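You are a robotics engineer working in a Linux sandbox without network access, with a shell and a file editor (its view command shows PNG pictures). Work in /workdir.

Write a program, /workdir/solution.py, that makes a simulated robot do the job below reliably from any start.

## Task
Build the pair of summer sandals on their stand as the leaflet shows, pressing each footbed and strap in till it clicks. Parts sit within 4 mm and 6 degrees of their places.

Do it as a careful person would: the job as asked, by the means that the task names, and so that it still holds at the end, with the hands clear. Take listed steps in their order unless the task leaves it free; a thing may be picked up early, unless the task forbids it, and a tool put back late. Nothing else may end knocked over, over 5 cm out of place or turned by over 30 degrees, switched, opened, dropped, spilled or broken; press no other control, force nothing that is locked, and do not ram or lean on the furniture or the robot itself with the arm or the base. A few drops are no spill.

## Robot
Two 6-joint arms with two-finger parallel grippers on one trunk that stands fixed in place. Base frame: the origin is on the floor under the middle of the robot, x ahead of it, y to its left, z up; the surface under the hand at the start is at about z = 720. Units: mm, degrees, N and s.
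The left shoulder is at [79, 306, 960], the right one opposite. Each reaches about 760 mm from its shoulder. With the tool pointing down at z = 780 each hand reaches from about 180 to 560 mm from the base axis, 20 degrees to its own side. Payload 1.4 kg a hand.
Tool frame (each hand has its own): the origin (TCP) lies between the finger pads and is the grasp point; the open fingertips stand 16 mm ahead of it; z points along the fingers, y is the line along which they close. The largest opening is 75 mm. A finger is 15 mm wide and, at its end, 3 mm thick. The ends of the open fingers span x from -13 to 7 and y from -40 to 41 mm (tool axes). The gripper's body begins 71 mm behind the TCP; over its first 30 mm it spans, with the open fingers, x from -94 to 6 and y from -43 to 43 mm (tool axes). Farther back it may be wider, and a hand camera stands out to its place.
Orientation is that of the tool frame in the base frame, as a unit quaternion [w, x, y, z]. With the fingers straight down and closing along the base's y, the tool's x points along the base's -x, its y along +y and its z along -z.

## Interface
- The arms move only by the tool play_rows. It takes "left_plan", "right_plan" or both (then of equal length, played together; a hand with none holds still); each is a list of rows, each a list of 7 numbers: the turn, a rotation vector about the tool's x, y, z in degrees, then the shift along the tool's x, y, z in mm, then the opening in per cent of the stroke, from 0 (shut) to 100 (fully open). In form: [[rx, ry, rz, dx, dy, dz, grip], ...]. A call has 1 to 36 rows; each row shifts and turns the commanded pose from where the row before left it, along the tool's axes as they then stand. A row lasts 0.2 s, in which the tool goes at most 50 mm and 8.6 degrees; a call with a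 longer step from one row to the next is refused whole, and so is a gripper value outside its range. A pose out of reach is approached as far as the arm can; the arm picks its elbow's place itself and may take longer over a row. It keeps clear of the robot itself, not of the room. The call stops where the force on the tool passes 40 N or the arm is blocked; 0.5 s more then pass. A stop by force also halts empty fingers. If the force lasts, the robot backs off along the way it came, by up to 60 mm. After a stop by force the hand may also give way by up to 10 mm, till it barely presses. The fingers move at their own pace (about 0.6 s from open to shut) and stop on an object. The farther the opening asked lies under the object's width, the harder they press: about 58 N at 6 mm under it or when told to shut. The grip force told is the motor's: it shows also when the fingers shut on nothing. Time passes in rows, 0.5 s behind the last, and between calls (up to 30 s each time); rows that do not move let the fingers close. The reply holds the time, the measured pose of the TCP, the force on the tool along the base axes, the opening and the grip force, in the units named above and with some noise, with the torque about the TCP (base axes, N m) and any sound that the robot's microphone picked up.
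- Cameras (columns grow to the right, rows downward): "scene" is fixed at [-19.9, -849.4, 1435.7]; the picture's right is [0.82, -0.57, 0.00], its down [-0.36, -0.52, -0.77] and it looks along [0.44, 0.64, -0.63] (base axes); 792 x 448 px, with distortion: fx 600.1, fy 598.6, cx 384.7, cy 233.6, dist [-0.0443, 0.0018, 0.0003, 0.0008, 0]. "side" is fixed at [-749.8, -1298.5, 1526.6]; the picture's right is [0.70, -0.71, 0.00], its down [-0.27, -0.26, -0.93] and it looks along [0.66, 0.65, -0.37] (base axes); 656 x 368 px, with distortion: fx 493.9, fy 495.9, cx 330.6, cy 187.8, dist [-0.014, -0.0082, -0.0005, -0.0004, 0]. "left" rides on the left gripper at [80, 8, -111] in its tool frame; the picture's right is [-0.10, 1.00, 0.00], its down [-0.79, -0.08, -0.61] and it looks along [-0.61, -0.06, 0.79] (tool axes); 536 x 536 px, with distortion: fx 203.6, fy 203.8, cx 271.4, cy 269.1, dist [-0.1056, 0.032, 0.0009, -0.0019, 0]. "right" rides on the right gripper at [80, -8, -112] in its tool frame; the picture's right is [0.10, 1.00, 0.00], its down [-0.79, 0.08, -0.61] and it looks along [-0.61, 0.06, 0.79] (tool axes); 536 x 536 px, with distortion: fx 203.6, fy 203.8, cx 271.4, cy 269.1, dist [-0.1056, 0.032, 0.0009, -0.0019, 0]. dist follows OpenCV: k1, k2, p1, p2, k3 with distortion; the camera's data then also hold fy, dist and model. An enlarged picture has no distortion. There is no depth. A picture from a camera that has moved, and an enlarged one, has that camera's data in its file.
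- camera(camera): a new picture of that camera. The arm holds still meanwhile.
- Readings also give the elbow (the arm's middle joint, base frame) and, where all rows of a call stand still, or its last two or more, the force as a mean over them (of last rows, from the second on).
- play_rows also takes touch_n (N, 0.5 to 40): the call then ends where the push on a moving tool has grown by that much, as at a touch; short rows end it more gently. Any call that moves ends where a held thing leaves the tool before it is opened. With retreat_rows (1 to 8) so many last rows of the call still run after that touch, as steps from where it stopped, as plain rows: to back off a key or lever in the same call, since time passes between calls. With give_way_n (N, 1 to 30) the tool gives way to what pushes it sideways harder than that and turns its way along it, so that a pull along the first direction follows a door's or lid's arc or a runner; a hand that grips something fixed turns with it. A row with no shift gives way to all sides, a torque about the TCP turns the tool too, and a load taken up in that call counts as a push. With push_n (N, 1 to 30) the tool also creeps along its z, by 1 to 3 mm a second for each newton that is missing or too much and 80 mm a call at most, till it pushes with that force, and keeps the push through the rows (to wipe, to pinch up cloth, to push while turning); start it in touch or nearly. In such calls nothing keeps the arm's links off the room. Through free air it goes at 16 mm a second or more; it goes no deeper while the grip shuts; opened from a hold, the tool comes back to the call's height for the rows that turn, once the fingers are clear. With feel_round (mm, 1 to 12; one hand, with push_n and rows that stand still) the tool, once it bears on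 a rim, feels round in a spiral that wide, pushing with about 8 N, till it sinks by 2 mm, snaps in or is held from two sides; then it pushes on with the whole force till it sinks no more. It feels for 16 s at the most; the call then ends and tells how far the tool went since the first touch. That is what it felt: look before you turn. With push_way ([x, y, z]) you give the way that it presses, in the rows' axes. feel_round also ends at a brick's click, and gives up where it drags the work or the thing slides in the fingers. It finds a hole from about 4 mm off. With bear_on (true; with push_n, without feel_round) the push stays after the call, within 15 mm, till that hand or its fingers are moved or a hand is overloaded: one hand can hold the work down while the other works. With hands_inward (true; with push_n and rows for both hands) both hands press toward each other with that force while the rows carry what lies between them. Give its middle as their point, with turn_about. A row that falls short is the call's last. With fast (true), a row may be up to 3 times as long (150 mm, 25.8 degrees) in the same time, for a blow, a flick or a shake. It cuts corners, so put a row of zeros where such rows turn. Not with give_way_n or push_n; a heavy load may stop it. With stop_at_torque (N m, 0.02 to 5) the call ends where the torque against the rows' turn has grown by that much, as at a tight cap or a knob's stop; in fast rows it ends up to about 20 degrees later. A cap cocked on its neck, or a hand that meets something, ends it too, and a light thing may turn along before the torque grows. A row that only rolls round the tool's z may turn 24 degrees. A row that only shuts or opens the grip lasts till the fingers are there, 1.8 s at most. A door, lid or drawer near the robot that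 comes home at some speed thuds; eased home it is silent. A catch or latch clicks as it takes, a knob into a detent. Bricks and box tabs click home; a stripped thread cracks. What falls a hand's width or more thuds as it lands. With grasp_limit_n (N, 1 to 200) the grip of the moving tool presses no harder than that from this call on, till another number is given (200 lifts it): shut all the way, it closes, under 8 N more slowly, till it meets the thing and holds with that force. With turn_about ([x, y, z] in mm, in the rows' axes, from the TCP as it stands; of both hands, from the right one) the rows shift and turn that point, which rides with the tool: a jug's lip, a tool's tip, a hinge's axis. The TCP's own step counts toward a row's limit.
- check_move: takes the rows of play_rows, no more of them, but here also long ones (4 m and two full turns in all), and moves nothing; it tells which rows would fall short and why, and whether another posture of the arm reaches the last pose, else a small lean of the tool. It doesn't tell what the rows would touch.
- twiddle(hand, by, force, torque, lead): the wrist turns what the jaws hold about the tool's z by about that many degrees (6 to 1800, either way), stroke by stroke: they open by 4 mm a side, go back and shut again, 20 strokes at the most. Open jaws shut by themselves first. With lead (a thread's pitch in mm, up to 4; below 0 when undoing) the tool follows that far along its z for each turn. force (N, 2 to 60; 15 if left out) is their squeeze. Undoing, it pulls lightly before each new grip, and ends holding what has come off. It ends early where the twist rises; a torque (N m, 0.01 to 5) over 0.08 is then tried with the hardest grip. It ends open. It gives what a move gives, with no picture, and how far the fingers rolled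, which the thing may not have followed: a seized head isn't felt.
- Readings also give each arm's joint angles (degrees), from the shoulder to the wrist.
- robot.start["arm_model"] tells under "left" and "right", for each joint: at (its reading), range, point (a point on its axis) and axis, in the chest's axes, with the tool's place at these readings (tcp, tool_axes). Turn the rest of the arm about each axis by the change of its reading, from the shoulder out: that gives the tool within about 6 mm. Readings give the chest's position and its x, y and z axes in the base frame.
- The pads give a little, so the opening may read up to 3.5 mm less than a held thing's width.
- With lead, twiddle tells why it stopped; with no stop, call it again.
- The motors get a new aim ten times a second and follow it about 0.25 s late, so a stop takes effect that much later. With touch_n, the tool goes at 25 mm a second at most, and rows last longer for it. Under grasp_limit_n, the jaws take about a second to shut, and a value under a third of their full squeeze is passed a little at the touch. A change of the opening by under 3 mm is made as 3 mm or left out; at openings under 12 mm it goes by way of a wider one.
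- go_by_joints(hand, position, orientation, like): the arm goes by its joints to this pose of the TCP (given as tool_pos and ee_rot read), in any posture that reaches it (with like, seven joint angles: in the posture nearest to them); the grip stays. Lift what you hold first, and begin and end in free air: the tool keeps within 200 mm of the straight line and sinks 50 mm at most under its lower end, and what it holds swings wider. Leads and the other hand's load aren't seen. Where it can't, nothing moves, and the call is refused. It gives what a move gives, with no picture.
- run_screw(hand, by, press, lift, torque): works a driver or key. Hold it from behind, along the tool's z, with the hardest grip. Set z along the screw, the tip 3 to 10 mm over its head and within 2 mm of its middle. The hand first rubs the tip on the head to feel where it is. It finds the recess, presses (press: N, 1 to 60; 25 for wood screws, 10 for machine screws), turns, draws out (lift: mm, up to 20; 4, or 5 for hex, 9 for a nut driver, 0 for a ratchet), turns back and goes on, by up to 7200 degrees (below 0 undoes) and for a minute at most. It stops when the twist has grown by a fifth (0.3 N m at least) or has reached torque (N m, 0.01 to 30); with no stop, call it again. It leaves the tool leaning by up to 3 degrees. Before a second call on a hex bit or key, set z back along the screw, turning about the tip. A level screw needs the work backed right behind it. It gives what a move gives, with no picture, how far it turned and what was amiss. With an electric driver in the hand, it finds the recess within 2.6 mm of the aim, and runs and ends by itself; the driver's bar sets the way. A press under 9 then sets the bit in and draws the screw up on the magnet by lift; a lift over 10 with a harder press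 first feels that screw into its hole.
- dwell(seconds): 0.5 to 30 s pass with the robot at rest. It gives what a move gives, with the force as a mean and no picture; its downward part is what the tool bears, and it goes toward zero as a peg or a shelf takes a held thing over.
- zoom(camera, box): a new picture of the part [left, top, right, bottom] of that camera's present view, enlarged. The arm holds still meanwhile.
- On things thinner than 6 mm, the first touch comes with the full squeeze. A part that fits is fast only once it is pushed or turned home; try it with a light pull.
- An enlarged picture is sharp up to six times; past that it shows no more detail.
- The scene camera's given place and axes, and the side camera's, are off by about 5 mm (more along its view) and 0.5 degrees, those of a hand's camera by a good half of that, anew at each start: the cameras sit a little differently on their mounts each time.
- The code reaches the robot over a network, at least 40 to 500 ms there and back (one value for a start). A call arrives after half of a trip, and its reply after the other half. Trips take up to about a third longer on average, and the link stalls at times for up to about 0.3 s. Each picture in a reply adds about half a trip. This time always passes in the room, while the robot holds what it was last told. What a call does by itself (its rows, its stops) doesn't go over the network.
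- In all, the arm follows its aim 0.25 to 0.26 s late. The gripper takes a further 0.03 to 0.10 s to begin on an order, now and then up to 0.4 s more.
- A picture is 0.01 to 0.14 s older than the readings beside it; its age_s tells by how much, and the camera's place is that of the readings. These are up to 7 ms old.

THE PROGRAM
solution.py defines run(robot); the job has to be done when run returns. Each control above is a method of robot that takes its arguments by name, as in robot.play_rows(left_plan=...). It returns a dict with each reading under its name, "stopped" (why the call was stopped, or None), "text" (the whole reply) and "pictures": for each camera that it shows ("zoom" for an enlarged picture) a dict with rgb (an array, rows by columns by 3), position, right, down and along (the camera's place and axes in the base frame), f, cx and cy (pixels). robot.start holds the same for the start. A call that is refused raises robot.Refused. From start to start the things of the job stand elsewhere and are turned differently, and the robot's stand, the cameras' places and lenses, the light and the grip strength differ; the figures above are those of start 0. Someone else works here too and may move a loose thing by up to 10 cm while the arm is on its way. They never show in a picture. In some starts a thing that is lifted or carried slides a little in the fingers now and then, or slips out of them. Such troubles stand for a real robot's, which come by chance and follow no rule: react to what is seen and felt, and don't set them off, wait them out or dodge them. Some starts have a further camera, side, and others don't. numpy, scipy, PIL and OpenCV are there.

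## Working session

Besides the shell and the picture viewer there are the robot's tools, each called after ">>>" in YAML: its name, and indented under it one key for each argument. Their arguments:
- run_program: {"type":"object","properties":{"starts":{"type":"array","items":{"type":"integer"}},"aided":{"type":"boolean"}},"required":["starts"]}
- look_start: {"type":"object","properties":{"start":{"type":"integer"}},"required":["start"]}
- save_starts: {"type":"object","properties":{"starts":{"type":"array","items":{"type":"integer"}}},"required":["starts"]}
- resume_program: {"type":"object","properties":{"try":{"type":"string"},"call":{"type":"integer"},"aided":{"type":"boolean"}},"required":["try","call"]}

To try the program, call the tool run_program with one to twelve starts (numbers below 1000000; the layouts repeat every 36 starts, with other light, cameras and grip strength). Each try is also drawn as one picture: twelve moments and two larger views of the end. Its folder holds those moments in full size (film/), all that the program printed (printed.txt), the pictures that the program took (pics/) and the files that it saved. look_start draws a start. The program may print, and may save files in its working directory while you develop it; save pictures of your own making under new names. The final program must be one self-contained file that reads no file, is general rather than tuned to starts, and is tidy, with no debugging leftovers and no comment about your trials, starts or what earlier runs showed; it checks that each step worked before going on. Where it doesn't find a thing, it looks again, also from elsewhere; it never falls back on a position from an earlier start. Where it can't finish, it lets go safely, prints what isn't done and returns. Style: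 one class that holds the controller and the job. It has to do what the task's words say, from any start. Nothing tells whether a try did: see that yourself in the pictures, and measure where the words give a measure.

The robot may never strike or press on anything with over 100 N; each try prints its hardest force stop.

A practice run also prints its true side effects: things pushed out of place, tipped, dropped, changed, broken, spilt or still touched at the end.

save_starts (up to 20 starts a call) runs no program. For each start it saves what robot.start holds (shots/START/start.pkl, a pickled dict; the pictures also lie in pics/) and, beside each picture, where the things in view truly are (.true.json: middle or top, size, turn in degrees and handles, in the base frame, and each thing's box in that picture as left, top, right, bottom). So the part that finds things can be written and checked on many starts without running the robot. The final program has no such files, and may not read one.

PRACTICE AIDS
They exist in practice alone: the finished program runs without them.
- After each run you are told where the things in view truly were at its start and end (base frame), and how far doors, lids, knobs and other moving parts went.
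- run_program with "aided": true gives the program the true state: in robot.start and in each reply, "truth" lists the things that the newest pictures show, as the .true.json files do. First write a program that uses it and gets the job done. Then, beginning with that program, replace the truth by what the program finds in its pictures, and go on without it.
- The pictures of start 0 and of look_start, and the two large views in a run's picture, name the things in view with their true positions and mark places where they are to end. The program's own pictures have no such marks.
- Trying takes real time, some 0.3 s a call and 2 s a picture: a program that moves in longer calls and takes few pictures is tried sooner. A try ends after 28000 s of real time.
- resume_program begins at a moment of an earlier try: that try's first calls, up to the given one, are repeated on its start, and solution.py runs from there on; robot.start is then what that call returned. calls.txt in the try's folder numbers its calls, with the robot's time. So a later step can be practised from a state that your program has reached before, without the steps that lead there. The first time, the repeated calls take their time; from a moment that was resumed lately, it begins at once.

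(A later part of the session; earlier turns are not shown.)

```bash
cd /workdir; cat src/d_control.py
```

```text
# ----------------------------------------------------------------------------- the controller and the job

STROKE = 75  # the widest opening
HOVER, CLEAR, SKIM = 50, 32, 30  # how far the hand stays off things before a grip, after it, and with a load
# What is unknown about an arm, and by how much: joint offsets, its base, the camera's mount, sag, and play.
OFFSETS, BASE, MOUNT, SAG, PLAY = slice(0, 6), slice(6, 12), slice(12, 18), slice(18, 22), slice(22, 28)
PLAY_SPREAD = np.array([0.08, 0.08, 0.08, 0.12, 0.12, 0.15])
ARM_SPREAD = np.r_[[1.8] * 6, 0.8, 1, 0.5, 3, 3, 3, 0.35, 0.35, 0.35, 3, 3, 5, 0.15, 0.15, 0.3, 0.4, PLAY_SPREAD]
LINK_MASSES = ((1.2, (0, 0, 130)), (0.9, (120, 0, 50)), (0.45, (20, 0, -55)), (0.4, (0, 0, -15)), (0.7, (-3, 0, -75)))
WORK_CENTRE = at(450, 0, 740)
PARKED = np.array([-40, 0, 95, 80, 90, 0.0])
# Ways round an obstacle: how much higher, what part nearer to the shoulder, how much farther ahead.
DETOURS = ((0, 0, 0), (40, 0, 0), (80, 0.1, 0), (80, 0, 40), (130, 0.15, 0), (130, 0.3, 0), (150, 0, 50),
           (200, 0.3, 0), (220, 0.5, 0), (260, 0.3, 60))
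JOINT_STIFFNESS = np.radians([80, 80, 80, 10, 10, 10])  # N m per degree
JUMP = np.array([5, 5, 5, 7, 7, 7])  # how far a thing may have been nudged, or have slid in the fingers
SLIDE = np.array([1.5, 3, 1.5, 2, 0.5, 2])  # how far a held part tends to give, in the tool's axes
BEARING = 4.5  # N: an upward force that friction alone doesn't explain
SHIFT = np.array([0, 0, 0.7, 1.5, 1.5, 0])  # how far a touch tends to push a platform
SEAT_PLAY = {"platform": (2.4, 4), "footbed": (3.5, 6), "strap": (5, 11.5)}  # beside and above a seat
MOVE_COST = 12


def body_room(hand, frames, opening):
    """How far the wrist, the camera and the gripper stay off the robot's beam and the arms' posts on it."""
    on_tool = [(85, 8 * SIDE[hand], -121, 22), (46, 6 * SIDE[hand], -124, 13), (-45, 0, -150, 37), (-55, 0, -93, 46)]
    on_tool += [(x, y, -86, 22) for x in (-78, -10) for y in (-27, 27)]
    groups, gaps = [(frames[3], [(0, 0, 0, 52)]), (frames[4], [(0, 0, 10, 34)]), (frames[6], on_tool)], []
    for side in (1, -1):
        finger = np.array([(-82, 12, -61, 22), (-40, 5, -54, 28), (-3, 14, -57, 19), (-2, 6, -31, 19), (-3, -4, 7, 19)])
        groups.append((frames[6] @ at(y=side * opening / 2), finger * (1, side, 1, 1)))
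    for T, balls in groups:
        balls = np.array(balls, float)
        x, y, z = np.moveaxis(apply(T, balls[:, :3]), -1, 0)
        for outside in ([x - 159, abs(y) - 426, abs(z - 825.5) - 28.5], [np.hypot(x - 60, abs(y) - 300) - 57, z - 1025]):
            gaps.append((norm(np.maximum(outside, 0), axis=0) - balls[:, 3]).min(-1))
    return np.min(gaps, 0)


def weight_torques(hand, frames):
    """The torques (N m) that the arm's own weight puts on its second to fifth joints."""
    frames = frames[1:6]
    axes = [T[..., :3, 1] for T in frames[:3]] + [SIDE[hand] * frames[3][..., :3, 0]]
    centres = [(T @ np.r_[centre, 1])[..., :3] for T, (_, centre) in zip(frames, LINK_MASSES)]
    return np.stack([sum((np.cross(centres[k] - frames[j][..., :3, 3], (0, 0, -0.00981 * LINK_MASSES[k][0])) * axis).sum(-1)
                         for k in range(j, 5)) for j, axis in enumerate(axes)], -1)


class SandalBuilder:
    """Keeps a running estimate of the arms' errors and of where all things are, and builds the sandals with it."""

    def __init__(self, robot):
        self.robot, self.rng = robot, np.random.default_rng(1)
        self.state, self.covariance = np.zeros(0), np.zeros((0, 0))
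        self.arms = [self.new_arm(hand) for hand in SIDE]
        self.things, self.clutter, self.surveyed, self.clicks = [], [], None, 0
        self.board = self.new_thing("board", "board", board_shape())
        self.stand = self.new_thing("stand", "stand", stand_shape())
        self.steps = [[], []] + [[] for _ in STRAPS]
        for side, mirror in (("left", -1), ("right", 1)):
            platform = self.new_thing(f"{side} platform", "platform", platform_shape(mirror),
                                      sole_holds(mirror, 0, 7, (-42, -52)))
            footbed = self.new_thing(f"{side} footbed", "footbed", footbed_shape(mirror),
                                     sole_holds(mirror, FOOTBED_INSET, 4, (-28, -42)))
            seats = [(platform, self.stand, at(mirror * SANDAL_OFFSET, 0, STAND_TOP)), (footbed, platform, at(z=RECESS_FLOOR))]
            seats += [(self.new_thing(f"{colour} strap", "strap", strap_shape(strap), strap_holds(strap), strap), platform,
                       at(mirror * strap.x, strap.y, SOCKET_FLOOR + TANG)) for colour, strap in STRAPS.items()]
            for tasks, (part, parent, T) in zip(self.steps, seats):
                tasks.append(Record(name=part.name, parent=parent, T=T, side=side, clicks=0, done=False))

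    def new_arm(self, hand):
        lens = self.robot.start["pictures"][hand]
        arm = Record(hand=hand, lens=lens, slot=self.allot(ARM_SPREAD), q=None, grip=100.0, load=None, held=None, bumps=0)
        self.read(arm, self.robot.start)
        camera = at(*lens["position"])
        camera[:3, :3] = Rotation.from_matrix(np.c_[lens["right"], lens["down"], lens["along"]]).as_matrix()
        arm.mount, arm.command, arm.lead = inv(arm.reading) @ camera, arm.reading, np.eye(4)
        return arm

    def new_thing(self, name, kind, shape, holds=(), strap=None):
        self.things.append(Record(name=name, kind=kind, shape=shape, holds=holds, strap=strap, origin=None, holder=None,
                                  slot=self.allot(np.ones(6)), sure=False, near=WORK_CENTRE[:2, 3], seat=None, presses=0, sights=[]))
        thing = self.things[-1]
        thing.material = strap.material if strap else {"stand": WOOD, "platform": CORK, "footbed": TAN, "board": FELT}[kind]
        thing.attitudes = [resting(shape, turned(x=tilt)) for tilt in ((90, 0) if strap else (0,))]
        thing.floors = (FELT_Z,) if kind == "stand" else (TABLE_Z + 2, FELT_Z, FELT_Z, FELT_Z + STAND_TOP)
        thing.wobble = np.array({"strap": (5, 5, 5, 3.5, 3.5, 1.5), "stand": (2, 2, 3, 4, 4, 8)}.get(kind, (1, 1, 3, 3.5, 3.5, 3)))
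        return thing

    # ------------------------------------------------------------------------- the estimate

    def allot(self, spread):
        """Adds unknowns to the estimate and tells their place in it."""
        slot = slice(len(self.state), len(self.state) + len(spread))
        self.state, self.covariance = np.pad(self.state, (0, len(spread))), np.pad(self.covariance, (0, len(spread)))
        self.covariance[slot, slot] = np.diag(np.square(spread))
        return slot

    def assume(self, thing, T, spread, holder=None):
        """Starts a thing's estimate afresh at T, in the room, a hand or another thing, with a spread along its axes."""
        thing.origin, thing.holder = T, holder
        self.state[thing.slot] = self.covariance[thing.slot] = self.covariance[:, thing.slot] = 0
        self.doubt(thing, spread)

    def forget(self, thing):
        thing.near = self.where(thing)[:2, 3]
        thing.origin, thing.holder, thing.sure = None, None, False

    def distrust(self, arm):
        """Marks the movable things round a hand for a new look."""
        for thing in self.things:
            if self.known(thing) and thing.holds and thing is not arm.load and (thing.seat is None or thing.kind == "platform"):
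                thing.sure &= clearance(placed(thing.shape, self.where(thing)), self.tool(arm)[:3, 3], 0, 150) >= 150

    def doubt(self, thing, spread):
        axes = np.kron(np.eye(2), thing.origin[:3, :3])
        self.covariance[thing.slot, thing.slot] += axes.T @ np.diag(np.square(spread)) @ axes

    def tool(self, arm, state=None):
        """Where the tool truly is."""
        errors = (self.state if state is None else state)[..., arm.slot]
        q = arm.q + errors[..., OFFSETS] + errors[..., PLAY]
        q[..., 1:5] += errors[..., SAG] * weight_torques(arm.hand, links(arm.hand, arm.q))
        return WORK_CENTRE @ step(errors[..., BASE]) @ inv(WORK_CENTRE) @ links(arm.hand, q)[-1]

    def camera(self, arm, state=None):
        errors = (self.state if state is None else state)[..., arm.slot]
        return self.tool(arm, state) @ arm.mount @ step(errors[..., MOUNT])

    def where(self, thing, state=None):
        T = thing.origin @ step((self.state if state is None else state)[..., thing.slot])
        if thing.holder is None:
            return T
        return (self.tool if hasattr(thing.holder, "hand") else self.where)(thing.holder, state) @ T

    def known(self, thing):
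        return thing.origin is not None and (not hasattr(thing.holder, "shape") or self.known(thing.holder))

    def assembly(self, thing):
        """A thing's shape with all that rides on it."""
        riders = [other for other in self.things if other.holder is thing]
        return join([thing.shape] + [placed(self.assembly(rider), rider.origin @ step(self.state[rider.slot]))
                                     for rider in riders])

    def solve(self, arm, T, opening=None):
        """The joint readings at which the tool truly is at T, and the room left to the arm's limits."""
        errors = self.state[arm.slot]
        q, room = joints(arm.hand, WORK_CENTRE @ inv(step(errors[BASE])) @ inv(WORK_CENTRE) @ T)
        q -= errors[OFFSETS] + errors[PLAY]
        frames = links(arm.hand, q)
        q[..., 1:5] -= errors[SAG] * weight_torques(arm.hand, frames)
        body = body_room(arm.hand, frames, arm.opening if opening is None else opening)
        return q, np.min([room, (q - JOINT_LOW).min(-1), (JOINT_HIGH - q).min(-1), body / 1.5], 0)

    def linearise(self, predict, state):
        """A predicted pose, and how it changes with each unknown."""
        poses = predict(state + 1e-3 * np.eye(len(state) + 1, len(state), -1))
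        return poses[0], numbers(inv(poses[0]) @ poses[1:]).T / 1e-3

    def spread_of(self, predict):
        slopes = self.linearise(predict, self.state)[1]
        return slopes @ self.covariance @ slopes.T

    def absorb(self, predict, result):
        """Takes a fitted pose into the estimate: an iterated Kalman step."""
        state = self.state
        for _ in range(3):
            Z, slopes = self.linearise(predict, state)
            spread = slopes @ self.covariance @ slopes.T
            spread += np.diag(np.r_[[0.08] * 3, [0.15] * 3] ** 2 + 0.002 * np.diag(spread))
            gain = self.covariance @ slopes.T @ inv(np.eye(6) + result.information @ spread)
            miss = numbers(inv(Z) @ result.Z) + slopes @ (state - self.state)
            state = self.state + gain @ (result.information @ miss + result.pull)
        covariance = self.covariance - gain @ result.information @ slopes @ self.covariance
        self.state, self.covariance = state, (covariance + covariance.T) / 2

    def limbs(self, arm):
        """The shape of an arm as it stands."""
        centres, radii = limb_balls(arm.hand, joints(arm.hand, self.tool(arm))[0], arm.mount[:3, 3])
        return join([placed(gripper_shape(arm.opening), self.tool(arm))]
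                    + [block(x, y, [(z - r, r, r), (z + r, r, r)], GREY) for (x, y, z), r in zip(centres, 0.85 * radii)])

    def scene(self, without=(), arms=(), keep_out=False):
        """The table, the known things and these arms as one shape; with keep_out, also where no hand may go."""
        shapes = [block(450, 0, [(TABLE_Z - 40, 420, 1000), (TABLE_Z, 420, 1000)], TABLE)] + self.clutter
        shapes += [placed(thing.shape, self.where(thing)) for thing in self.things
                   if self.known(thing) and not any(thing is other for other in without)]
        shapes += [self.limbs(arm) for arm in arms]
        if keep_out and self.board.origin is None:
            shapes.append(block(750, 0, [(TABLE_Z, 220, 500), (TABLE_Z + 280, 140, 500)], OTHER))
        elif keep_out:
            leaflet = loft([[(x, y + lean, z) for x, y in ((-300, 185), (300, 185), (300, 400), (-300, 400))]
                            for z, lean in ((-9, 0), (270, 80))], OTHER)
            shapes.append(placed(leaflet, self.where(self.board)))
        return join(shapes)

    def other(self, arm):
        return self.arms[arm is self.arms[0]]

    # ------------------------------------------------------------------------- moving

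    def heard(self, reply):
        self.clicks += "snap" in str(reply.get("heard"))
        return reply

    def read(self, arm, reply):
        w, x, y, z = reply[f"{arm.hand}_ee_rot"]
        arm.reading = pose(Rotation.from_quat([x, y, z, w]).as_rotvec(degrees=True), reply[f"{arm.hand}_tool_pos"])
        arm.opening, before, arm.q = reply[f"{arm.hand}_opening"], arm.q, joints(arm.hand, arm.reading)[0]
        arm.force = np.array(reply[f"{arm.hand}_ft_force"])
        if before is not None:
            kept = np.exp(-norm(arm.q - before) / 40)
            play = np.arange(len(self.state))[arm.slot][PLAY]
            self.state[play] *= kept
            self.covariance[play] *= kept
            self.covariance[:, play] *= kept
            self.covariance[play, play] += (1 - kept ** 2) * PLAY_SPREAD ** 2

    def play(self, arm, poses, **options):
        """Leads the command through these poses, in the frame of the readings. Tells why it stopped, if it did."""
        path = [arm.command]
        for T in poses:
            angle, distance = apart(path[-1], T)
            count = int(max(angle / 8, distance / 45)) + 1
            path += list(between(path[-1], T, np.arange(1, count + 1) / count))
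        path = np.array(path)
        rows = np.c_[numbers(inv(path[:-1]) @ path[1:]), np.full(len(path) - 1, arm.grip)]
        for first in range(0, len(rows), 36):
            reply = self.robot.play_rows(**{f"{arm.hand}_plan": rows[first:first + 36].tolist()}, **options)
            self.read(arm, self.heard(reply))
            arm.command, short = path[min(first + 36, len(rows))], "out of reach" in reply["text"]
            if reply["stopped"]:
                line = np.concatenate([between(A, B, np.linspace(0, 1, 60)) for A, B in zip(path, path[1:])])
                angles, distances = apart(line, arm.reading @ arm.lead)
                arm.command = line[np.argmin(distances + angles)]
            if arm.load is not None and arm.opening < 0.5 * arm.held.width:
                part, arm.load = arm.load, None
                self.forget(part)
                self.distrust(arm)
                raise RuntimeError(f"the {part.name} slipped out of the fingers")
            if short and apart(arm.command, arm.reading @ arm.lead)[1] > 7:
                arm.command = arm.reading @ arm.lead
                raise RuntimeError(f"the {arm.hand} arm fell short")
            if reply["stopped"]:
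                return reply["stopped"]
        return None

    def aim(self, arm, T):
        """The reading at which the tool truly is at T."""
        q, room = self.solve(arm, T)
        if np.min(room) < 0:
            raise RuntimeError(f"a pose is out of the {arm.hand} arm's reach")
        return links(arm.hand, q)[-1]

    def slide(self, arm, T, pace=8, **options):
        """Goes straight to T, by pace mm a row."""
        start, end = arm.command @ inv(arm.lead), self.aim(arm, T)
        angle, distance = apart(start, end)
        count = int(max(distance, 3 * angle) / pace) + 1
        return self.play(arm, between(start, end, np.arange(1, count + 1) / count) @ arm.lead, **options)

    def withdraw(self, arm, shift, pace=8):
        """Moves the tool by shift, and toward its shoulder as far as its reach requires."""
        T = at(*shift) @ self.tool(arm)
        inward = unit(np.r_[(60, 300 * SIDE[arm.hand]) - T[:2, 3], 0])
        goals = at(*np.outer(inward, np.linspace(0, 1.5, 16) * norm(shift))) @ T
        room = self.solve(arm, goals)[1]
        goal = goals[np.argmax(np.minimum(room, 3))]
        self.slide(arm, goal, pace)
        self.settle(arm, goal, 5)

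    def settle(self, arm, T, tolerance=1.1, tries=4):
        """Works off what the joints' friction leaves between the tool and T, unless it bears on something."""
        for attempt in range(tries + 1):
            miss = numbers(inv(arm.reading) @ self.aim(arm, T))
            if arm.force[2] > BEARING:
                return
            if norm(miss) < tolerance or attempt == tries:
                break
            if norm(miss) > 25 or self.play(arm, [arm.command @ step(0.7 * miss)]):
                raise RuntimeError(f"the {arm.hand} arm is held up")
        arm.lead = inv(arm.reading) @ arm.command

    def relax(self, arm):
        """Stops leaning on whatever the hand touches."""
        if apart(arm.command, arm.reading @ arm.lead)[1] > 2:
            self.play(arm, [arm.reading @ arm.lead])

    def set_opening(self, arm, opening):
        arm.grip = float(np.clip(100 * opening / STROKE, 0, 100))
        self.play(arm, [arm.command])

    def room_for(self, arm, T, opening, scene, load=None, enough=12.0):
        """How far the arm, and a load given in the tool's frame, stay off a scene at a tool pose."""
        points, radii = gripper_balls(round(opening))
        if load is not None:
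            points, radii = np.concatenate([points, load]), np.r_[radii, np.zeros(len(load))]
        limbs, sizes = limb_balls(arm.hand, joints(arm.hand, T)[0], arm.mount[:3, 3])
        return min(clearance(scene, limbs, sizes, enough), clearance(scene, apply(T, points), radii, enough))

    def route(self, arm, T):
        """Joint readings that lead to T round whatever is in the way; None if there is no free way."""
        start, load = self.tool(arm), None
        if arm.load is not None:
            load = apply(inv(start) @ self.where(arm.load), arm.load.shape.points[::3])
        scene = self.scene([arm.load], [self.other(arm)], keep_out=True)

        def room(tool, enough=16):
            return self.room_for(arm, tool, arm.opening, scene, load, enough)
        ends, end_rooms = joints(arm.hand, np.array([start, T]))[0], np.array([room(start), room(T)])
        shoulder = np.array([60, 300 * SIDE[arm.hand]])
        for rise, inward, ahead in DETOURS[min(2 * arm.bumps, 4):]:
            raised = np.array([start, T])
            raised[:, :2, 3] += inward * (shoulder - raised[:, :2, 3]) + (ahead, 0)
            raised[:, 2, 3] = np.maximum(raised[:, 2, 3], raised[:, 2, 3].min() + rise)
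            corners = np.array([ends[0], *np.clip(joints(arm.hand, raised)[0], JOINT_LOW + 6, JOINT_HIGH - 6), ends[1]])
            lengths = np.r_[0, np.cumsum(norm(np.diff(corners, axis=0) * (1.5, 1.5, 1, 0.8, 0.8, 0.6), axis=1) + 1e-6)]
            gone = lengths[-1] * (1 - np.cos(np.linspace(0, np.pi, int(lengths[-1] / 3.5) + 4))) / 2
            route = np.stack([np.interp(gone, lengths, column) for column in corners.T], 1)
            errors = np.linspace(arm.q - ends[0], self.solve(arm, T)[0] - ends[1], len(route))
            needs = np.minimum((end_rooms - 2.5 + 0.5 * np.c_[gone, lengths[-1] - gone]).min(1), 14)
            body, tools = body_room(arm.hand, links(arm.hand, route + errors), arm.opening), links(arm.hand, route)[-1]
            if body.min() > min(body[0] - 1, body[-1] - 1, 8) and all(room(tool) >= need for tool, need in zip(tools, needs)):
                if load is not None and not arm.bumps:
                    route = joints(arm.hand, self.lowered(arm, tools, room))[0]
                return (route + errors)[1:]
        return None

    def lowered(self, arm, tools, room):
        """A way brought as low as is safe, so that a load that slips out doesn't fall far."""
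        sinks = np.zeros(len(tools))
        for k in range(1, len(tools) - 1):
            lower = at(z=-10.0 * np.arange(1, 25)) @ tools[k]
            for T, reach in zip(lower, self.solve(arm, lower)[1]):
                if reach < 7 or room(T, SKIM) < SKIM:
                    break
                sinks[k] += 10
        rows_apart = np.abs(np.subtract.outer(np.arange(len(tools)), np.arange(len(tools))))
        return at(z=-(sinks + 10 * np.maximum(rows_apart - 1, 0)).min(1)) @ tools

    def travel(self, arm, T, opening=None):
        """Goes by the joints to T. The fingers narrow to an opening before, or widen to it afterwards."""
        if opening is not None and opening < arm.opening - 3:
            self.set_opening(arm, opening)
        readings = self.route(arm, T)
        if readings is None:
            raise RuntimeError(f"no free way for the {arm.hand} arm")
        arm.command, arm.lead = arm.reading, np.eye(4)
        stopped = self.play(arm, links(arm.hand, readings)[-1])
        if stopped or apart(self.tool(arm), T)[1] > 25:
            arm.bumps += 1
            self.distrust(arm)
            raise RuntimeError(f"the {arm.hand} arm was held up on its way")
        arm.bumps = 0
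        if opening is not None and opening > arm.opening + 3:
            self.set_opening(arm, opening)

    def park(self, arm):
        if arm.load is None and np.abs(arm.q - PARKED).max() > 10:
            self.travel(arm, links(arm.hand, PARKED)[-1], STROKE)
```

```bash
cd /workdir; cat src/e_seeing.py
```

```text
    # ------------------------------------------------------------------------- seeing

    def enlarged(self, arm, box):
        return self.heard(self.robot.zoom(camera=arm.hand, box=[int(v) for v in box]))["pictures"]["zoom"]

    def zoom(self, arm, points, margin):
        """An enlarged picture of points, given in the camera's frame; None if they are out of its view."""
        lens, size = arm.lens, np.array(arm.lens["rgb"].shape[1::-1])
        points = points[points[:, 2] > 0.45 * norm(points, axis=1)]
        if len(points) < 2:
            return None
        uv = cv2.projectPoints(points, np.zeros(3), np.zeros(3), lens_matrix(lens), np.array(lens["dist"], float))[0][:, 0]
        border = margin * lens["f"] / np.median(points[:, 2])
        low, high = np.maximum(uv.min(0) - border, 0.08 * size), np.minimum(uv.max(0) + border, size * (0.92, 0.7))
        if (high - low).min() < 8:
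            return None
        return picture(self.enlarged(arm, (*low, *high)))

    def look(self, arm, thing):
        """Finds a thing's pose in a picture from where the arm stands, and takes it in if it fits well."""
        def predict(state):
            return inv(self.camera(arm, state)) @ self.where(thing, state)
        guess, spread = predict(self.state), 2.5 * self.spread_of(predict) + np.diag([0.3] * 3 + [0.5] * 3) ** 2
        pic = self.zoom(arm, apply(guess, thing.shape.points), 10 + 1.5 * np.sqrt(np.diag(spread)[3:].max()))
        if pic is None:
            return False
        around = join([self.scene([thing], [self.other(arm)]), placed(gripper_shape(arm.opening), self.tool(arm))])
        around = placed(around, inv(self.camera(arm)))
        result = fit(pic, thing.shape, guess, spread, around, self.rng)
        if result.count and result.quality < 0.7 and thing is not self.board:
            moved = fit(pic, thing.shape, guess, spread + np.diag(JUMP ** 2), around, self.rng)
            if moved.quality > max(result.quality + 0.15, 0.52) and moved.count > max(0.8 * result.count, 25):
                self.doubt(thing, JUMP)
                result = moved
        if result.quality < GOOD_FIT[thing.kind]:
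            return False
        self.absorb(predict, result)
        return True

    def look_at_fingers(self, arm):
        """Finds how the camera sits on the hand."""
        def predict(state):
            return inv(arm.mount @ step(state[..., arm.slot][..., MOUNT]))
        shape, guess = gripper_shape(arm.opening, 1.5), predict(self.state)
        pic = self.zoom(arm, apply(guess, shape.points), 10)
        result = fit(pic, shape, guess, 1.5 * self.spread_of(predict) + 0.01 * np.eye(6), NOTHING, self.rng)
        if result.quality >= GOOD_FIT["fingers"]:
            self.absorb(predict, result)
        return result.quality >= GOOD_FIT["fingers"]

    def viewpoints(self, arm, target, distances, steepness=0.35, ahead=10, haste=0.7, count=2500):
        """Free tool poses in reach whose camera has the target in view; with haste the near ones tend to come first."""
        azimuth, height = self.rng.uniform(0, 2 * np.pi, count), self.rng.uniform(steepness, 1, count)
        sight = -np.c_[np.sqrt(1 - height ** 2)[:, None] * np.c_[np.cos(azimuth), np.sin(azimuth)], height]
        aside = unit(np.cross(sight, self.rng.normal(size=(count, 3))))
        tools = np.tile(np.eye(4), (count, 1, 1))
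        tools[:, :3, :3] = np.stack([np.cross(aside, sight), aside, sight], -1)
        tools = tools @ turned(self.rng.uniform(-15, 15, count), ahead + self.rng.uniform(-5, 5, count))
        tools[:, :3, 3] = target - sight * self.rng.uniform(*distances, (count, 1)) - tools[:, :3, :3] @ arm.mount[:3, 3]
        q, room = self.solve(arm, tools, STROKE)
        efforts = norm((q - arm.q) * (1, 1, 1, 0.7, 0.7, 0.5), axis=1)
        usable = np.nonzero((room > 10) & (np.abs(q[:, 4] - 90) < 55) & (tools[:, 0, 3] > 200))[0]
        scene, other = self.scene(keep_out=True), self.limbs(self.other(arm))
        if not all(self.known(thing) for thing in self.things):
            scene = join([scene, block(450, 0, [(TABLE_Z, 300, 700), (TABLE_Z + 105, 300, 700)], OTHER)])
        for k in usable[np.argsort((efforts ** haste * self.rng.uniform(0.3, 1, count))[usable])][:150]:
            if all(self.room_for(arm, tools[k], STROKE, shape, enough=gap) >= gap for shape, gap in ((scene, 35), (other, 65))):
                yield tools[k], haste * efforts[k]

    def inspect(self, arm, thing, distances=(200, 320), choices=10, haste=1):
        """Goes to where a look at the thing promises to tell most, and looks."""
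        def predict(state):
            return self.where(thing, state)
        T, spread = predict(self.state), self.spread_of(predict)
        around = self.scene([thing], [self.other(arm)])
        rated = []
        for tool, effort in self.viewpoints(arm, apply(T, thing.shape.points).mean(0), distances, haste=haste):
            camera = tool @ arm.mount
            Z, hiding = inv(camera) @ T, join([around, placed(gripper_shape(STROKE), tool)])
            edges = visible_edges(WIDE, thing.shape, Z, placed(hiding, inv(camera)))
            normals = crossways(apply(Z, edges.points), edges.tangents @ Z[:3, :3].T)
            moves = (pixels(WIDE, apply(Z @ step(1e-3 * np.eye(7, 6, -1)), edges.points)) * normals).sum(-1)
            slopes = (moves[1:] - moves[0]) / 1e-3
            left = np.trace(inv(inv(spread + np.eye(6)) + (slopes * edges.weights) @ slopes.T / 10))
            sight = unit(camera[:3, 3] - T[:3, 3])
            stale = sum(max(0, sight @ other - 0.8) * 10 for other in thing.sights[-4:])
            rated.append((np.log(left) + effort / 150 + stale, tool, sight))
            if len(rated) == choices:
                break
        for _, tool, sight in sorted(rated, key=lambda entry: entry[0]):
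            if self.route(arm, tool) is not None:
                thing.sights.append(sight)
                self.travel(arm, tool, STROKE)
                return self.look(arm, thing)
        return False

    def free_arm(self, y):
        """The empty hand that is nearer to a place; the other one makes way."""
        arm = max((arm for arm in self.arms if arm.load is None), key=lambda arm: SIDE[arm.hand] * y)
        self.park(self.other(arm))
        return arm

    def confirm(self, thing):
        """Checks and refines a thing's pose by looks from two sides."""
        arm, looks = self.free_arm(self.where(thing)[1, 3]), []
        while max(looks.count(True), looks.count(False)) < 2:
            looks.append(self.inspect(arm, thing, (240, 350)))
        corners = apply(self.where(thing), thing.shape.points)
        thing.sure = looks[-1] and (thing is self.stand or abs(clearance(self.scene([thing]), corners)) < 8)
        if not thing.sure:
            self.forget(thing)
        elif self.known(self.board):
            self.look(arm, self.board)

    # ------------------------------------------------------------------------- searching

    def overview(self, arm, spot):
        """Goes over a spot and takes a view of the table from straight above, one pixel to the millimetre."""
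        for tool, _ in self.viewpoints(arm, np.r_[spot, FELT_Z], (380, 450), 0.87, 15):
            if tool[2, 3] > FELT_Z + 190 and abs(tool[1, 1]) > 0.85 and self.route(arm, tool) is not None:
                break
        else:
            return None
        self.travel(arm, tool, STROKE)
        camera = self.camera(arm)
        above = at(*camera[:3, 3]) @ turned(z=-90) @ turned(x=180)
        mosaic = {"rgb": np.zeros(MAP_SIZE + (3,), np.uint8), "f": camera[2, 3] - FELT_Z,
                  "cx": MAP_CORNER[1] - camera[1, 3], "cy": MAP_CORNER[0] - camera[0, 3]}
        for left in (0.08, 0.36, 0.64):
            for top in (0.04, 0.32):
                tile = self.enlarged(arm, np.array([left, top, left + 0.29, top + 0.29]) * len(arm.lens["rgb"]))
                warp = lens_matrix(mosaic) @ (inv(above) @ camera)[:3, :3] @ inv(lens_matrix(tile))
                cv2.warpPerspective(cv2.GaussianBlur(tile["rgb"], (0, 0), 0.8), warp, MAP_SIZE[::-1], mosaic["rgb"],
                                    borderMode=cv2.BORDER_TRANSPARENT)
        view = Record(**vars(picture(mosaic)), camera=above, arm=arm)
        view.seen &= ~covered(view, placed(gripper_shape(arm.opening), self.tool(arm)).corners[1:], 21)
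        view.cloth = patches(view, RED, 19, 41)
        return view

    def overviews(self, near, spread):
        """Views from above, each of the place where a thing that hasn't been seen yet most likely is."""
        odds = bump(near, spread) * (np.abs(MAP_PLACES - (440, 0)) < (250, 660)).all(2)
        for _ in range(20):
            spot = MAP_PLACES[np.unravel_index(cv2.blur(odds, (351, 251)).argmax(), MAP_SIZE)]
            odds *= 1 - 0.6 * bump(spot, 130)
            view = self.overview(self.free_arm(spot[1]), np.clip(spot, (300, -520), (530, 520)))
            if view is not None:
                odds[view.seen] *= 0.15
                yield view

    def recognise(self, view, thing, anyhow):
        """Looks for a lost thing in a view from above; with anyhow, also tilted and on top of others."""
        region, attitudes, floors = ~view.cloth, thing.attitudes, thing.floors
        if self.known(self.board):
            x, y = np.moveaxis((MAP_PLACES - self.where(self.board)[:2, 3]) @ self.where(self.board)[:2, :2], 2, 0)
            region &= (y > -205) & (y < np.where(np.abs(x) < 300, 190, 320))
        twins = [other for other in self.things if self.known(other) and (
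            other.material == thing.material or not anyhow and (thing.kind, other.kind) == ("footbed", "platform"))]
        for twin in twins:
            region &= ~covered(view, placed(twin.shape, self.where(twin)).corners, 15)
        if anyhow and thing is not self.stand:
            turns = Rotation.random(10, self.rng).as_rotvec(degrees=True) if thing.strap else self.rng.normal(0, 8, (3, 3))
            attitudes, floors = attitudes + [resting(thing.shape, T) for T in pose(turns)], floors + (FELT_Z + 40,)
        whole = Record(**{**vars(thing), "shape": self.assembly(thing)})
        around, least, best = placed(self.scene(), inv(view.camera)), SURE_FIT[thing.kind], None
        for T in proposals(view, whole, attitudes, floors, region, self.rng):
            axes = np.kron(np.eye(2), T[:3, :3])
            spread = axes.T @ np.diag(thing.wobble * (1.2, 1.2, 0.7, 0.8, 0.8, 2)) ** 2 @ axes
            result = fit(view, whole.shape, inv(view.camera) @ T, spread, around, self.rng)
            T, shown = view.camera @ result.Z, lookup(view.seen, pixels(view, apply(result.Z, thing.shape.points))).mean()
            quality = result.quality * min(1, result.count / 60) ** 0.3
            if quality > least and shown > 0.75 and all(apart(T, self.where(twin))[1] > 25 for twin in twins):
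                least, best = quality, T
        if best is not None and thing is self.stand:
            sight = best[:3, 3] - view.camera[:3, 3]
            place = view.camera[:3, 3] + sight * (FELT_Z - view.camera[2, 3]) / sight[2]
            self.assume(thing, at(*place) @ turned(z=np.degrees(np.arctan2(*best[1::-1, 0]))), (0.1, 0.1, 5, 25, 25, 0.2))
            self.look(view.arm, thing)
        elif best is not None:
            self.assume(thing, best, np.r_[thing.wobble[:3] * (1, 1, 0.7), [9 if anyhow else 6] * 3])
        return best is not None

    def find(self, things, views, patience):
        """Goes through views from above till these things are found; after so many views, in odd poses too."""
        for count, view in enumerate(views):
            seen = [thing for thing in things if not thing.sure and self.recognise(view, thing, count >= patience)]
            view.slopes.clear()
            for thing in seen:
                self.confirm(thing)
            if all(thing.sure for thing in things):
                return
        raise RuntimeError("can't find the " + ", ".join(thing.name for thing in things if not thing.sure))

    def locate(self, thing):
        """Makes sure of a thing that is in doubt: near its last place first, then farther round it."""
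        if self.known(thing):
            self.doubt(thing, 0.5 * JUMP * ((0, 0, 1, 1, 1, 0) if thing is self.stand else 1))
            self.confirm(thing)
        if not thing.sure:
            self.find([thing], self.overviews(thing.near, 90), 1)

    def survey(self):
        """Finds the stand, learns the arms' errors on it, then finds the board, the clutter and the parts."""
        for arm in self.arms:
            if not any(self.look_at_fingers(arm) for _ in range(4)):
                raise RuntimeError(f"the {arm.hand} camera doesn't see its fingers")
        self.locate(self.stand)
        for arm in self.arms:
            self.park(self.other(arm))
            looks = (self.inspect(arm, self.stand, (300, 420), 4, 0.2) for _ in range(10))
            if len(list(islice(filter(None, looks), 4))) < 4:
                raise RuntimeError(f"the {arm.hand} camera doesn't see the stand")
        search = self.overviews(self.where(self.stand)[:2, 3], (190, 600))
        views = list(islice(search, 5))
        votes = sum(view.seen * (patches(view, FELT, 5, 15) - 0.25) for view in views)
        self.assume(self.board, felt_pose(votes), (0.1, 0.1, 1.5, 7, 7, 0.3))
        self.board.sure = True
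        cloth = sum(view.seen * (view.cloth - 0.5) for view in views) > 0
        count, labels, sizes, _ = cv2.connectedComponentsWithStats(cloth.astype(np.uint8))
        self.clutter = [heap_shape(MAP_PLACES[labels == k]) for k in range(1, count) if sizes[k, 4] > 5000]
        self.surveyed = np.any([view.seen for view in views], 0) & ~cloth
        kinds = ("platform",), ("footbed", "strap")
        for wanted, all_views in zip(kinds, tee(chain(views, search))):
            self.find([thing for thing in self.things if thing.kind in wanted], all_views, 8)
```

```bash
cd /workdir; cat src/g_job.py; cat dev/hooks.py; cat dev/exp.py; cat dev/build.sh
```

```text
    # ------------------------------------------------------------------------- handling

    def grip(self, arm, part, held):
        """Goes to a part, looks at it closely and grips it."""
        def tool(distance):
            return self.where(part) @ at(*(held.away * distance)) @ held.T
        self.park(self.other(arm))
        self.travel(arm, tool(HOVER), STROKE if self.can_open(arm, tool(HOVER)) else held.opening)
        self.doubt(part, (1, 1, 1, 1, 1, 1))
        part.sure = False
        if not self.look(arm, part):
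            raise RuntimeError(f"the {part.name} isn't where it was")
        if not self.can_take(arm, part, self.where(part), held, self.scene([part]), -0.8):
            raise RuntimeError(f"there is no room for the fingers at the {part.name}")
        arm.grip = 100 * held.opening / STROKE
        self.slide(arm, tool(22))
        self.settle(arm, tool(22), 1.5, 3)
        if self.slide(arm, tool(1), 6, touch_n=8) and apart(self.tool(arm), tool(0))[1] > 4:
            self.distrust(arm)
            raise RuntimeError(f"the fingers met something on their way to the {part.name}")
        self.settle(arm, tool(0), 1.3, 3)
        slip = numbers(inv(tool(0)) @ self.tool(arm)) * (0, 1, 0, 1, 0, 1)
        self.set_opening(arm, 0)
        if not max(held.width - 4.5, 1.2) < arm.opening < held.width + 3.5:
            self.set_opening(arm, held.opening)
            raise RuntimeError(f"the fingers missed the {part.name}")
        arm.load, arm.held, part.sure = part, held, True
        self.assume(part, inv(held.square @ step(slip)), (1.5, 1.5, 1.5, 1, 0.7, 1), arm)

    def take(self, arm, part, held):
        self.grip(arm, part, held)
        self.withdraw(arm, (0, 0, 40), 6)
        self.doubt(part, 0.5 * SLIDE)
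        self.look(arm, part)

    def straighten(self, arm, platform, held, seat):
        """Slides a platform that lies a little off its place onto it."""
        self.grip(arm, platform, held)
        for _ in range(4):
            self.look(arm, self.stand)
            self.watch([arm], platform, None, 0.3)
            if self.misses(platform, seat)[0] < 1:
                break
            self.settle(arm, self.where(self.stand) @ seat.T @ at(z=1) @ inv(self.where(platform)) @ self.tool(arm), 0.8, 2)
        self.release(arm, np.array([0, 0, 1]), held.opening)
        self.look(arm, self.stand)
        platform.sure = self.look(arm, platform)

    def watch(self, eyes, part, base, slide):
        """Looks with these arms at a held part and at what it goes into."""
        self.doubt(part, slide * SLIDE)
        if base is not None and not any([self.look(eye, base) for eye in eyes]):
            self.stand.sure = base.sure = False
            raise RuntimeError(f"the {base.name} isn't where it was")
        if not any([self.look(eye, part) for eye in eyes]):
            raise RuntimeError(f"can't see how the {part.name} sits in the fingers")

    def put(self, arm, goal):
        """Brings the held part down to its goal, with the other hand's camera on a seat, and lets go."""
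        part, seat = arm.load, goal.seat
        base, eyes = (seat.parent, [arm, self.other(arm)]) if seat else (self.board, [arm])
        within = inv(self.where(base)) @ goal.T

        def tool(rise):
            return at(z=rise) @ self.where(base) @ within @ inv(self.where(part)) @ self.tool(arm)
        self.park(self.other(arm))
        self.travel(arm, tool(goal.rise + 20))
        self.doubt(part, SLIDE)
        self.look(arm, part)
        if seat:
            self.look(arm, self.stand)
            self.inspect(eyes[1], part)
            self.look(eyes[1], self.stand)
            self.watch(eyes, part, base, 0)
        T, held, scene = self.where(base) @ within, self.hold_in(arm), self.scene([part])
        if not self.can_leave(arm, T, held, scene, -2):
            raise RuntimeError(f"the {part.name} can't be put down as it is held")
        wider = max(extra for extra in (0, 6, 12) if not extra or self.can_leave(arm, T, held, scene, 1, extra))
        for attempt in range(5):
            self.slide(arm, tool(goal.rise))
            self.settle(arm, tool(goal.rise))
            if seat:
                self.watch(eyes, part, base, 0.3)
                self.settle(arm, tool(goal.rise))
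            if not self.slide(arm, tool(-3), 3, touch_n=8):
                self.settle(arm, tool(-1.5), 2)
            if not seat:
                break
            if base is not self.stand:
                self.doubt(base, SHIFT)
            self.watch(eyes, part, base, 0.5)
            if self.has_clicked(seat) or self.is_in(part, seat, goal.height + 2.5 + attempt):
                break
        else:
            raise RuntimeError(f"the {part.name} doesn't go in")
        self.release(arm, way_out(T, held), held.opening + wider)
        if not seat:
            self.assume(part, self.where(base) @ within, (2, 2, 2, 2, 2, 1.5))
        elif base is self.stand:
            self.assume(part, seat.T, (2, 2, 1, 1.5, 1.5, 2), base)
        else:
            self.assume(part, seat.T @ at(z=2), (2, 2, 1, 1, 1, 2), base)
            self.recheck(eyes, base)
        part.sure = any([self.look(eye, part) for eye in eyes])

    def recheck(self, eyes, platform):
        """Looks whether a platform that has been worked on still lies where it did."""
        self.doubt(platform, SHIFT)
        for eye in eyes:
            self.look(eye, self.stand)
        platform.sure = any([self.look(eye, platform) for eye in eyes])

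    def release(self, arm, away, opening):
        """Lets go of the load and takes the hand clear of it."""
        part, arm.load = arm.load, None
        self.assume(part, self.where(part), JUMP / 2)
        part.sure = False
        if arm.force[2] > BEARING:
            self.relax(arm)
        self.set_opening(arm, opening)
        self.withdraw(arm, CLEAR * away, 6)
        self.withdraw(arm, (0, 0, 30))
        if self.can_open(arm, self.tool(arm)):
            self.set_opening(arm, STROKE)

    def has_clicked(self, seat):
        return seat.parent is not self.stand and self.clicks > seat.clicks

    def misses(self, part, seat):
        """How far a part is beside and above its seat."""
        T, marks = inv(self.where(seat.parent) @ seat.T) @ self.where(part), np.array([(0, -110, 0), (-40, 70, 0), (40, 70, 0)])
        if part.strap:
            T, marks = T @ turned(z=180 * (T[0, 0] < 0)), np.array([(end * part.strap.half, 0, -TANG) for end in (1, -1)])
        inner = marks * (0.3 if part.kind == "platform" else 1)
        above = np.abs(apply(T, marks)[:, 2] - marks[:, 2]).max() if T[2, 2] > 0.9 else np.inf
        return norm((apply(T, inner) - inner)[:, :2], axis=1).max(), above

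    def is_in(self, part, seat, height=np.inf):
        """Whether a part is so far into its seat that it needs pressing at most, and no higher than height."""
        return all(self.misses(part, seat) < np.minimum(SEAT_PLAY[part.kind], (np.inf, height)))

    def press(self, part, spot, platform):
        """Presses straight down on a spot of a part with the shut fingertips. Tells whether it clicked."""
        spot, scene, options = apply(self.where(part), spot), self.scene([part], keep_out=True), []
        for arm, yaw, lean in product(self.arms, range(-80, 81, 20), range(-10, 51, 10)):
            T = tip_at(turned(z=yaw) @ turned(y=180 - lean), spot, (0, 0, -1))
            room = self.solve(arm, at(z=[25, 0]) @ T, 0)[1].min()
            if room > 3:
                options.append((40 / room + (lean / 20) ** 2 + apart(self.tool(arm), T)[1] / 300, arm, T))
        for _, arm, T in sorted(options, key=lambda option: option[0]):
            if self.is_free(arm, at(z=[25, -7]) @ T, 0, scene, 1):
                break
        else:
            raise RuntimeError(f"no hand gets at the {part.name}")
        T = inv(self.where(part)) @ T
        self.park(self.other(arm))
        above = at(z=30) @ self.where(part) @ T
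        self.travel(arm, above, STROKE if self.can_open(arm, above) else 0)
        self.look(arm, self.stand)
        self.look(arm, part)
        T, clicks, arm.grip = self.where(part) @ T, self.clicks, 0
        self.slide(arm, at(z=8) @ T, 4)
        self.settle(arm, at(z=8) @ T, 2, 3)
        self.slide(arm, T, 4)
        q = joints(arm.hand, arm.command)[0]
        heights = links(arm.hand, q + 0.01 * np.eye(7, 6, -1))[-1][:, 2] @ (0, 0, 15.5, 1)
        give = (heights[0] - heights[1:]) / np.radians(0.01) / 1000 / JOINT_STIFFNESS
        for force in range(8, 50, 5):
            # Each soft joint is aimed past the spot by what it gives, so that the push goes straight down.
            stopped = self.play(arm, links(arm.hand, q + np.outer((force - 2.5, force, force), give))[-1])
            if stopped or self.clicks > clicks or arm.force[2] > 33 or norm((self.tool(arm) - T)[:2, 3]) > 9:
                break
        self.play(arm, links(arm.hand, q + np.outer((0.5 * force, 0), give))[-1])
        self.slide(arm, at(z=30) @ T)
        if self.can_open(arm, self.tool(arm)):
            self.set_opening(arm, STROKE)
        self.recheck([arm], platform)
        return self.clicks > clicks

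    def back_off(self):
        """Takes the hands off whatever they are at."""
        for arm in self.arms:
            self.relax(arm)
            tool = self.tool(arm)
            if self.room_for(arm, tool, arm.opening, self.scene([arm.load]), enough=20) < 20:
                if arm.load is None:
                    self.withdraw(arm, -30 * tool[:3, 2])
                self.withdraw(arm, (0, 0, 35))

    # ------------------------------------------------------------------------- the job

    def advance(self, part, seat):
        """Does the next thing toward getting a part into its seat."""
        in_hand = self.holder_of(part)
        if self.has_clicked(seat) and not in_hand and part.seat is None:
            self.assume(part, seat.T, [0.3] * 6, seat.parent)
            part.sure, part.seat = True, seat
        for thing in self.things:
            if not thing.sure:
                self.locate(thing)
        for platform in [thing for thing in self.things if thing.kind == "platform" and thing.seat]:
            if self.holder_of(platform) or not in_hand and not self.is_in(platform, platform.seat):
                return self.move(platform, platform.seat)
        if part.seat is seat:
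            seat.done = True
        elif in_hand or not self.is_in(part, seat) or part.presses == 3:
            self.move(part, seat)
        elif part.kind == "platform":
            self.assume(part, inv(self.where(self.stand)) @ self.where(part), (0.2, 0.2, 0.5, 1, 1, 0.3), self.stand)
            part.seat = seat
        else:
            part.presses += 1
            spot = (0, 0, part.strap.rise + STRAP_WALL / 2) if part.strap else (0, (-20, 50, -70)[part.presses - 1], FOOTBED_TOP)
            if not self.press(part, spot, seat.parent):
                part.sure = False
                raise RuntimeError(f"the {part.name} didn't click")

    def move(self, part, seat):
        """Takes a part up or puts it down, as the cheapest way into its seat asks; failing that, to any other place."""
        in_hand = self.holder_of(part)
        move = self.plan(part, seat) or self.plan_rest(part)
        if move is None:
            part.sure, self.clutter = bool(in_hand), []
            raise RuntimeError(f"no way to bring the {part.name} to its place")
        if in_hand:
            part.presses = 0
            self.put(move.arm, move.goal)
            return
        move.held.cost += 2
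        if part.kind == "platform" and move.goal.seat and np.all(np.less(self.misses(part, seat), (8, 3))):
            self.straighten(move.arm, part, move.held, seat)
        else:
            self.take(move.arm, part, move.held)

    def set_down(self):
        """Lays whatever is held on a free place."""
        for arm in self.arms:
            move = self.plan_rest(arm.load) if arm.load is not None else None
            if move:
                self.put(arm, move.goal)

    def mount(self, part, seat):
        """Gets a part into its seat, and starts over from what is seen whenever something goes wrong."""
        troubles, troubled, seat.clicks = 0, False, self.clicks
        for _ in range(50):
            try:
                if troubled:
                    self.back_off()
                    if troubles % 4 == 3:
                        self.set_down()
                troubled = False
                self.advance(part, seat)
            except (RuntimeError, self.robot.Refused) as trouble:
                print(f"{seat.side} sandal: {trouble}")
                troubles, troubled = troubles + (5 if "find" in str(trouble) else 1), True
            if seat.done:
                return
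            if troubles >= 16:
                break
        raise RuntimeError(f"gave up on the {part.name}")

    def withdraw_hands(self):
        """Lays down what is held and parks the arms."""
        for _ in range(4):
            try:
                self.back_off()
                self.set_down()
                for arm in self.arms:
                    if arm.load is not None:
                        self.slide(arm, at(z=TABLE_Z - self.tool(arm)[2, 3]) @ self.tool(arm), 4, touch_n=5)
                        self.release(arm, -self.tool(arm)[:3, 2], arm.held.opening)
                    self.park(arm)
                return
            except (RuntimeError, self.robot.Refused) as trouble:
                print(f"Withdrawing: {trouble}")

    def build(self):
        try:
            self.survey()
            for seats in self.steps:
                while not all(seat.done for seat in seats):
                    self.mount(*self.choose([seat for seat in seats if not seat.done]))
        except (RuntimeError, self.robot.Refused) as trouble:
            print(f"Stopping: {trouble}")
        self.withdraw_hands()
        missing = [f"{seat.name} ({seat.side} sandal)" for seats in self.steps for seat in seats if not seat.done]
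        print("Not done: " + ", ".join(missing) if missing else "Both sandals are built.")


def run(robot):
    SandalBuilder(robot).build()


# ---- dev hooks
import pickle,time,sys,os,gzip,traceback
np.set_printoptions(precision=1,suppress=True,linewidth=170)
LOG=[];CALLS=[0];TRUTH=[[]];PICS=[0];ROWS=[];TIME=[0]
class Spy:
    def __init__(s,r): s.r=r;s.start=r.start;s.Refused=r.Refused
    def __getattr__(s,n):
        f=getattr(s.r,n)
        def g(**k):
            r=f(**k);CALLS[0]+=1;TIME[0]=r.get('t',TIME[0])
            if r.get('pictures'):
                PICS[0]+=1
                if 'truth' in r: TRUTH[0]=r['truth']
            if n=='play_rows':
                h=[h for h in SIDE if h+'_plan' in k][0]
                ROWS.append(dict(call=CALLS[0],hand=h,rows=np.array(k[h+'_plan']),opt={a:b for a,b in k.items() if 'plan' not in a},stopped=r['stopped'],heard=r.get('heard'),**{a[len(h)+1:]:b for a,b in r.items() if a.startswith(h)}))
            if 'out of reach' in r['text']: print('   [%d] SHORT'%CALLS[0],[l[l.find('(')+1:][:90] for l in r['text'].split('\n') if 'out of reach' in l])
            if r.get('heard') or r['stopped']: print('   [%d]'%CALLS[0],'HEARD %s'%r['heard'] if r.get('heard') else '',(r['stopped'] or '')[:70],[r.get(h+'_ft_force') for h in SIDE if h+'_plan' in k])
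            return r
        return g
_picture=picture
def picture(d):
    p=_picture(d);p.data=d;p.call=CALLS[0];p.n=PICS[0]
    if d['rgb'].shape[:2]==MAP_SIZE: cv2.imwrite('ov%d.jpg'%CALLS[0],d['rgb'][...,::-1],[1,95]);p.n=-CALLS[0]
    return p
_fit=fit;CUR=['',{}]
def fit(pic,shape,guess,cov,around,rng):
    r=_fit(pic,shape,guess,cov,around,rng)
    print('   [%d] fit %s q=%.2f n=%d d='%(pic.call,CUR[0],r.quality,r.count),numbers(inv(guess)@r.Z))
    e=visible_edges(pic,shape,r.Z,around)
    LOG.append(dict(call=pic.call,n=pic.n,name=CUR[0],guess=guess,cov=cov,Z=r.Z,q=r.quality,count=r.count,uv=pixels(pic,apply(r.Z,e.points)).astype(np.float32),signed=e.signed,
       cam={k:pic.data[k] for k in('f','cx','cy')},truth=TRUTH[0],**CUR[1]))
    return r
def wrap(name,before=None,after=None):
    f=getattr(SandalBuilder,name)
    def g(s,*a,**k):
        if before: before(s,*a)
        r=f(s,*a,**k)
        if after: after(s,r,*a)
        return r
    setattr(SandalBuilder,name,g)
def snapshot(s,arm,t):
    return dict(C=s.camera(arm),hand=arm.hand,index=[i for i,x in enumerate(s.things) if x is t],poses=[s.where(x) if s.known(x) else None for x in s.things],arms=[(a.q.copy(),a.opening,s.tool(a),a.mount) for a in s.arms],held=t is not None and hasattr(t.holder,'hand'))
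def _l(s,arm,t,*a): CUR[0]=arm.hand[0]+':'+t.name;CUR[1]=snapshot(s,arm,t)
def _f(s,arm): CUR[0]=arm.hand[0]+':fingers';CUR[1]=snapshot(s,arm,None)
def _r(s,view,t,*a): CUR[0]='ov:'+t.name;CUR[1]=snapshot(s,view.arm,t);CUR[1]['C']=view.camera
def truth_name(t):
    w=t['name'].split();return w[-1] if w[-1] in('stand','board') else w[0]+' '+w[-1]
def truth_miss(s,th):
    c=[t for t in TRUTH[0] if truth_name(t)==th.name]
    if not c or not s.known(th): return ''
    P=th.shape.corners.reshape(-1,3);m=apply(s.where(th),(P.min(0)+P.max(0))/2)
    t=min(c,key=lambda t:norm(t['centre']-m));return 'off truth %s'%(m-t['centre'])
def _la(s,r,arm,t,*a):
    if r and t.kind!='board': print('        ',truth_miss(s,t))
wrap('look',_l,_la);wrap('look_at_fingers',_f);wrap('recognise',_r,lambda s,r,v,t,*a:r and print('  FOUND',t.name,s.where(t)[:3,3],truth_miss(s,t)))
def say(*a): print('[%d t=%d]'%(CALLS[0],TIME[0]),*a)
wrap('overview',lambda s,arm,spot:say('OVERVIEW',arm.hand,spot))
wrap('confirm',lambda s,t:say('CONFIRM',t.name),lambda s,r,t:print('   sure',t.sure))
wrap('locate',lambda s,t:say('LOCATE',t.name))
wrap('back_off',lambda s:say('BACK OFF'))
wrap('take',lambda s,arm,p,h:say('TAKE',arm.hand,p.name,'at',s.where(p)[:3,3],'w',round(h.width,1),'toolz',np.round((s.where(p)@h.T)[:3,2]*10),'cost',round(h.cost,1),'q',s.solve(arm,s.where(p)@h.T)[0].round()))
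wrap('put',lambda s,arm,g:say('PUT',arm.hand,arm.load.name,g.seat.side if g.seat else 'REST %s'%g.T[:3,3],'opening',arm.opening,'toolz',np.round((g.T@s.hold_in(arm).T)[:3,2]*10),'cost',round(g.cost,1),'q',s.solve(arm,g.T@s.hold_in(arm).T)[0].round()))
wrap('straighten',lambda s,arm,p,h,o:say('STRAIGHTEN',arm.hand,p.name,np.array(s.misses(p,o))),lambda s,r,arm,p,h,o:print('   now',np.array(s.misses(p,o))))
wrap('recheck',None,lambda s,r,e,p:print('   plat',np.array(s.misses(p,p.seat))))
wrap('press',lambda s,p,*a:say('PRESS',p.name,np.array(a[0])),lambda s,r,*a:print('   clicked',r))
wrap('is_in',None,lambda s,r,p,seat,*a:(lambda T:norm(T[:3,3])<30 and (p.seat is None or not r) and print('   is_in',r,numbers(T@turned(z=180*(T[0,0]<0)))))(inv(s.where(seat.parent)@seat.T)@s.where(p)))
SC=[0]
wrap('settle',lambda *a:SC.__setitem__(0,CALLS[0]),lambda s,r,arm,T,*a:CALLS[0]>SC[0] and print('   settle %.1f%s after %d'%(norm(numbers(inv(s.tool(arm))@T)),'B%d'%arm.force[2] if arm.force[2]>BEARING else '',CALLS[0]-SC[0])))
def _cp(s,*a):
    os.makedirs('cp',exist_ok=True);say('CHECKPOINT')
    with gzip.open('cp/%d.pkl'%CALLS[0],'wb',1) as f: pickle.dump({k:v for k,v in vars(s).items() if k!='robot'},f)
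wrap('choose',_cp);wrap('advance',lambda s,*a:(setattr(s,'task',a),_cp(s)))
_print=print
OUT=[None]
def print(*a,**k):
    _print(*a,**k)
    if OUT[0] and a and isinstance(a[0],str) and (' sandal: ' in a[0] or a[0].startswith(('Withdrawing','Stopping','Not done','Both'))): _print('[%d]'%CALLS[0],*a,file=OUT[0])
def run(robot):
    t0=time.process_time();OUT[0]=sys.stdout;sys.stdout=open('log.txt','w',buffering=1)
    if RESUME:
        s=SandalBuilder.__new__(SandalBuilder);vars(s).update(pickle.load(gzip.open(RESUME)));s.robot=Spy(robot);s.survey=lambda:None;CALLS[0]=int(RESUME.split('/')[-1][:-4])
    else: s=SandalBuilder(Spy(robot))
    try: experiment(s,robot)
    except Exception: traceback.print_exc(file=sys.stdout);_print(traceback.format_exc()[-400:],file=OUT[0])
    import resource;print('calls',CALLS[0],'cpu',round(time.process_time()-t0),'MB',resource.getrusage(0).ru_maxrss//1000)
    for a in s.arms: print(a.hand,s.state[a.slot])
    pickle.dump(LOG,open('fits.pkl','wb'));pickle.dump(ROWS,open('rows.pkl','wb'));sys.stdout=OUT[0]
RESUME=None
def experiment(s,robot): s.build()
cd /workdir; cat src/[a-z]_*.py > dev/sol.py; cat dev/sol.py dev/hooks.py dev/exp.py > solution.py
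```

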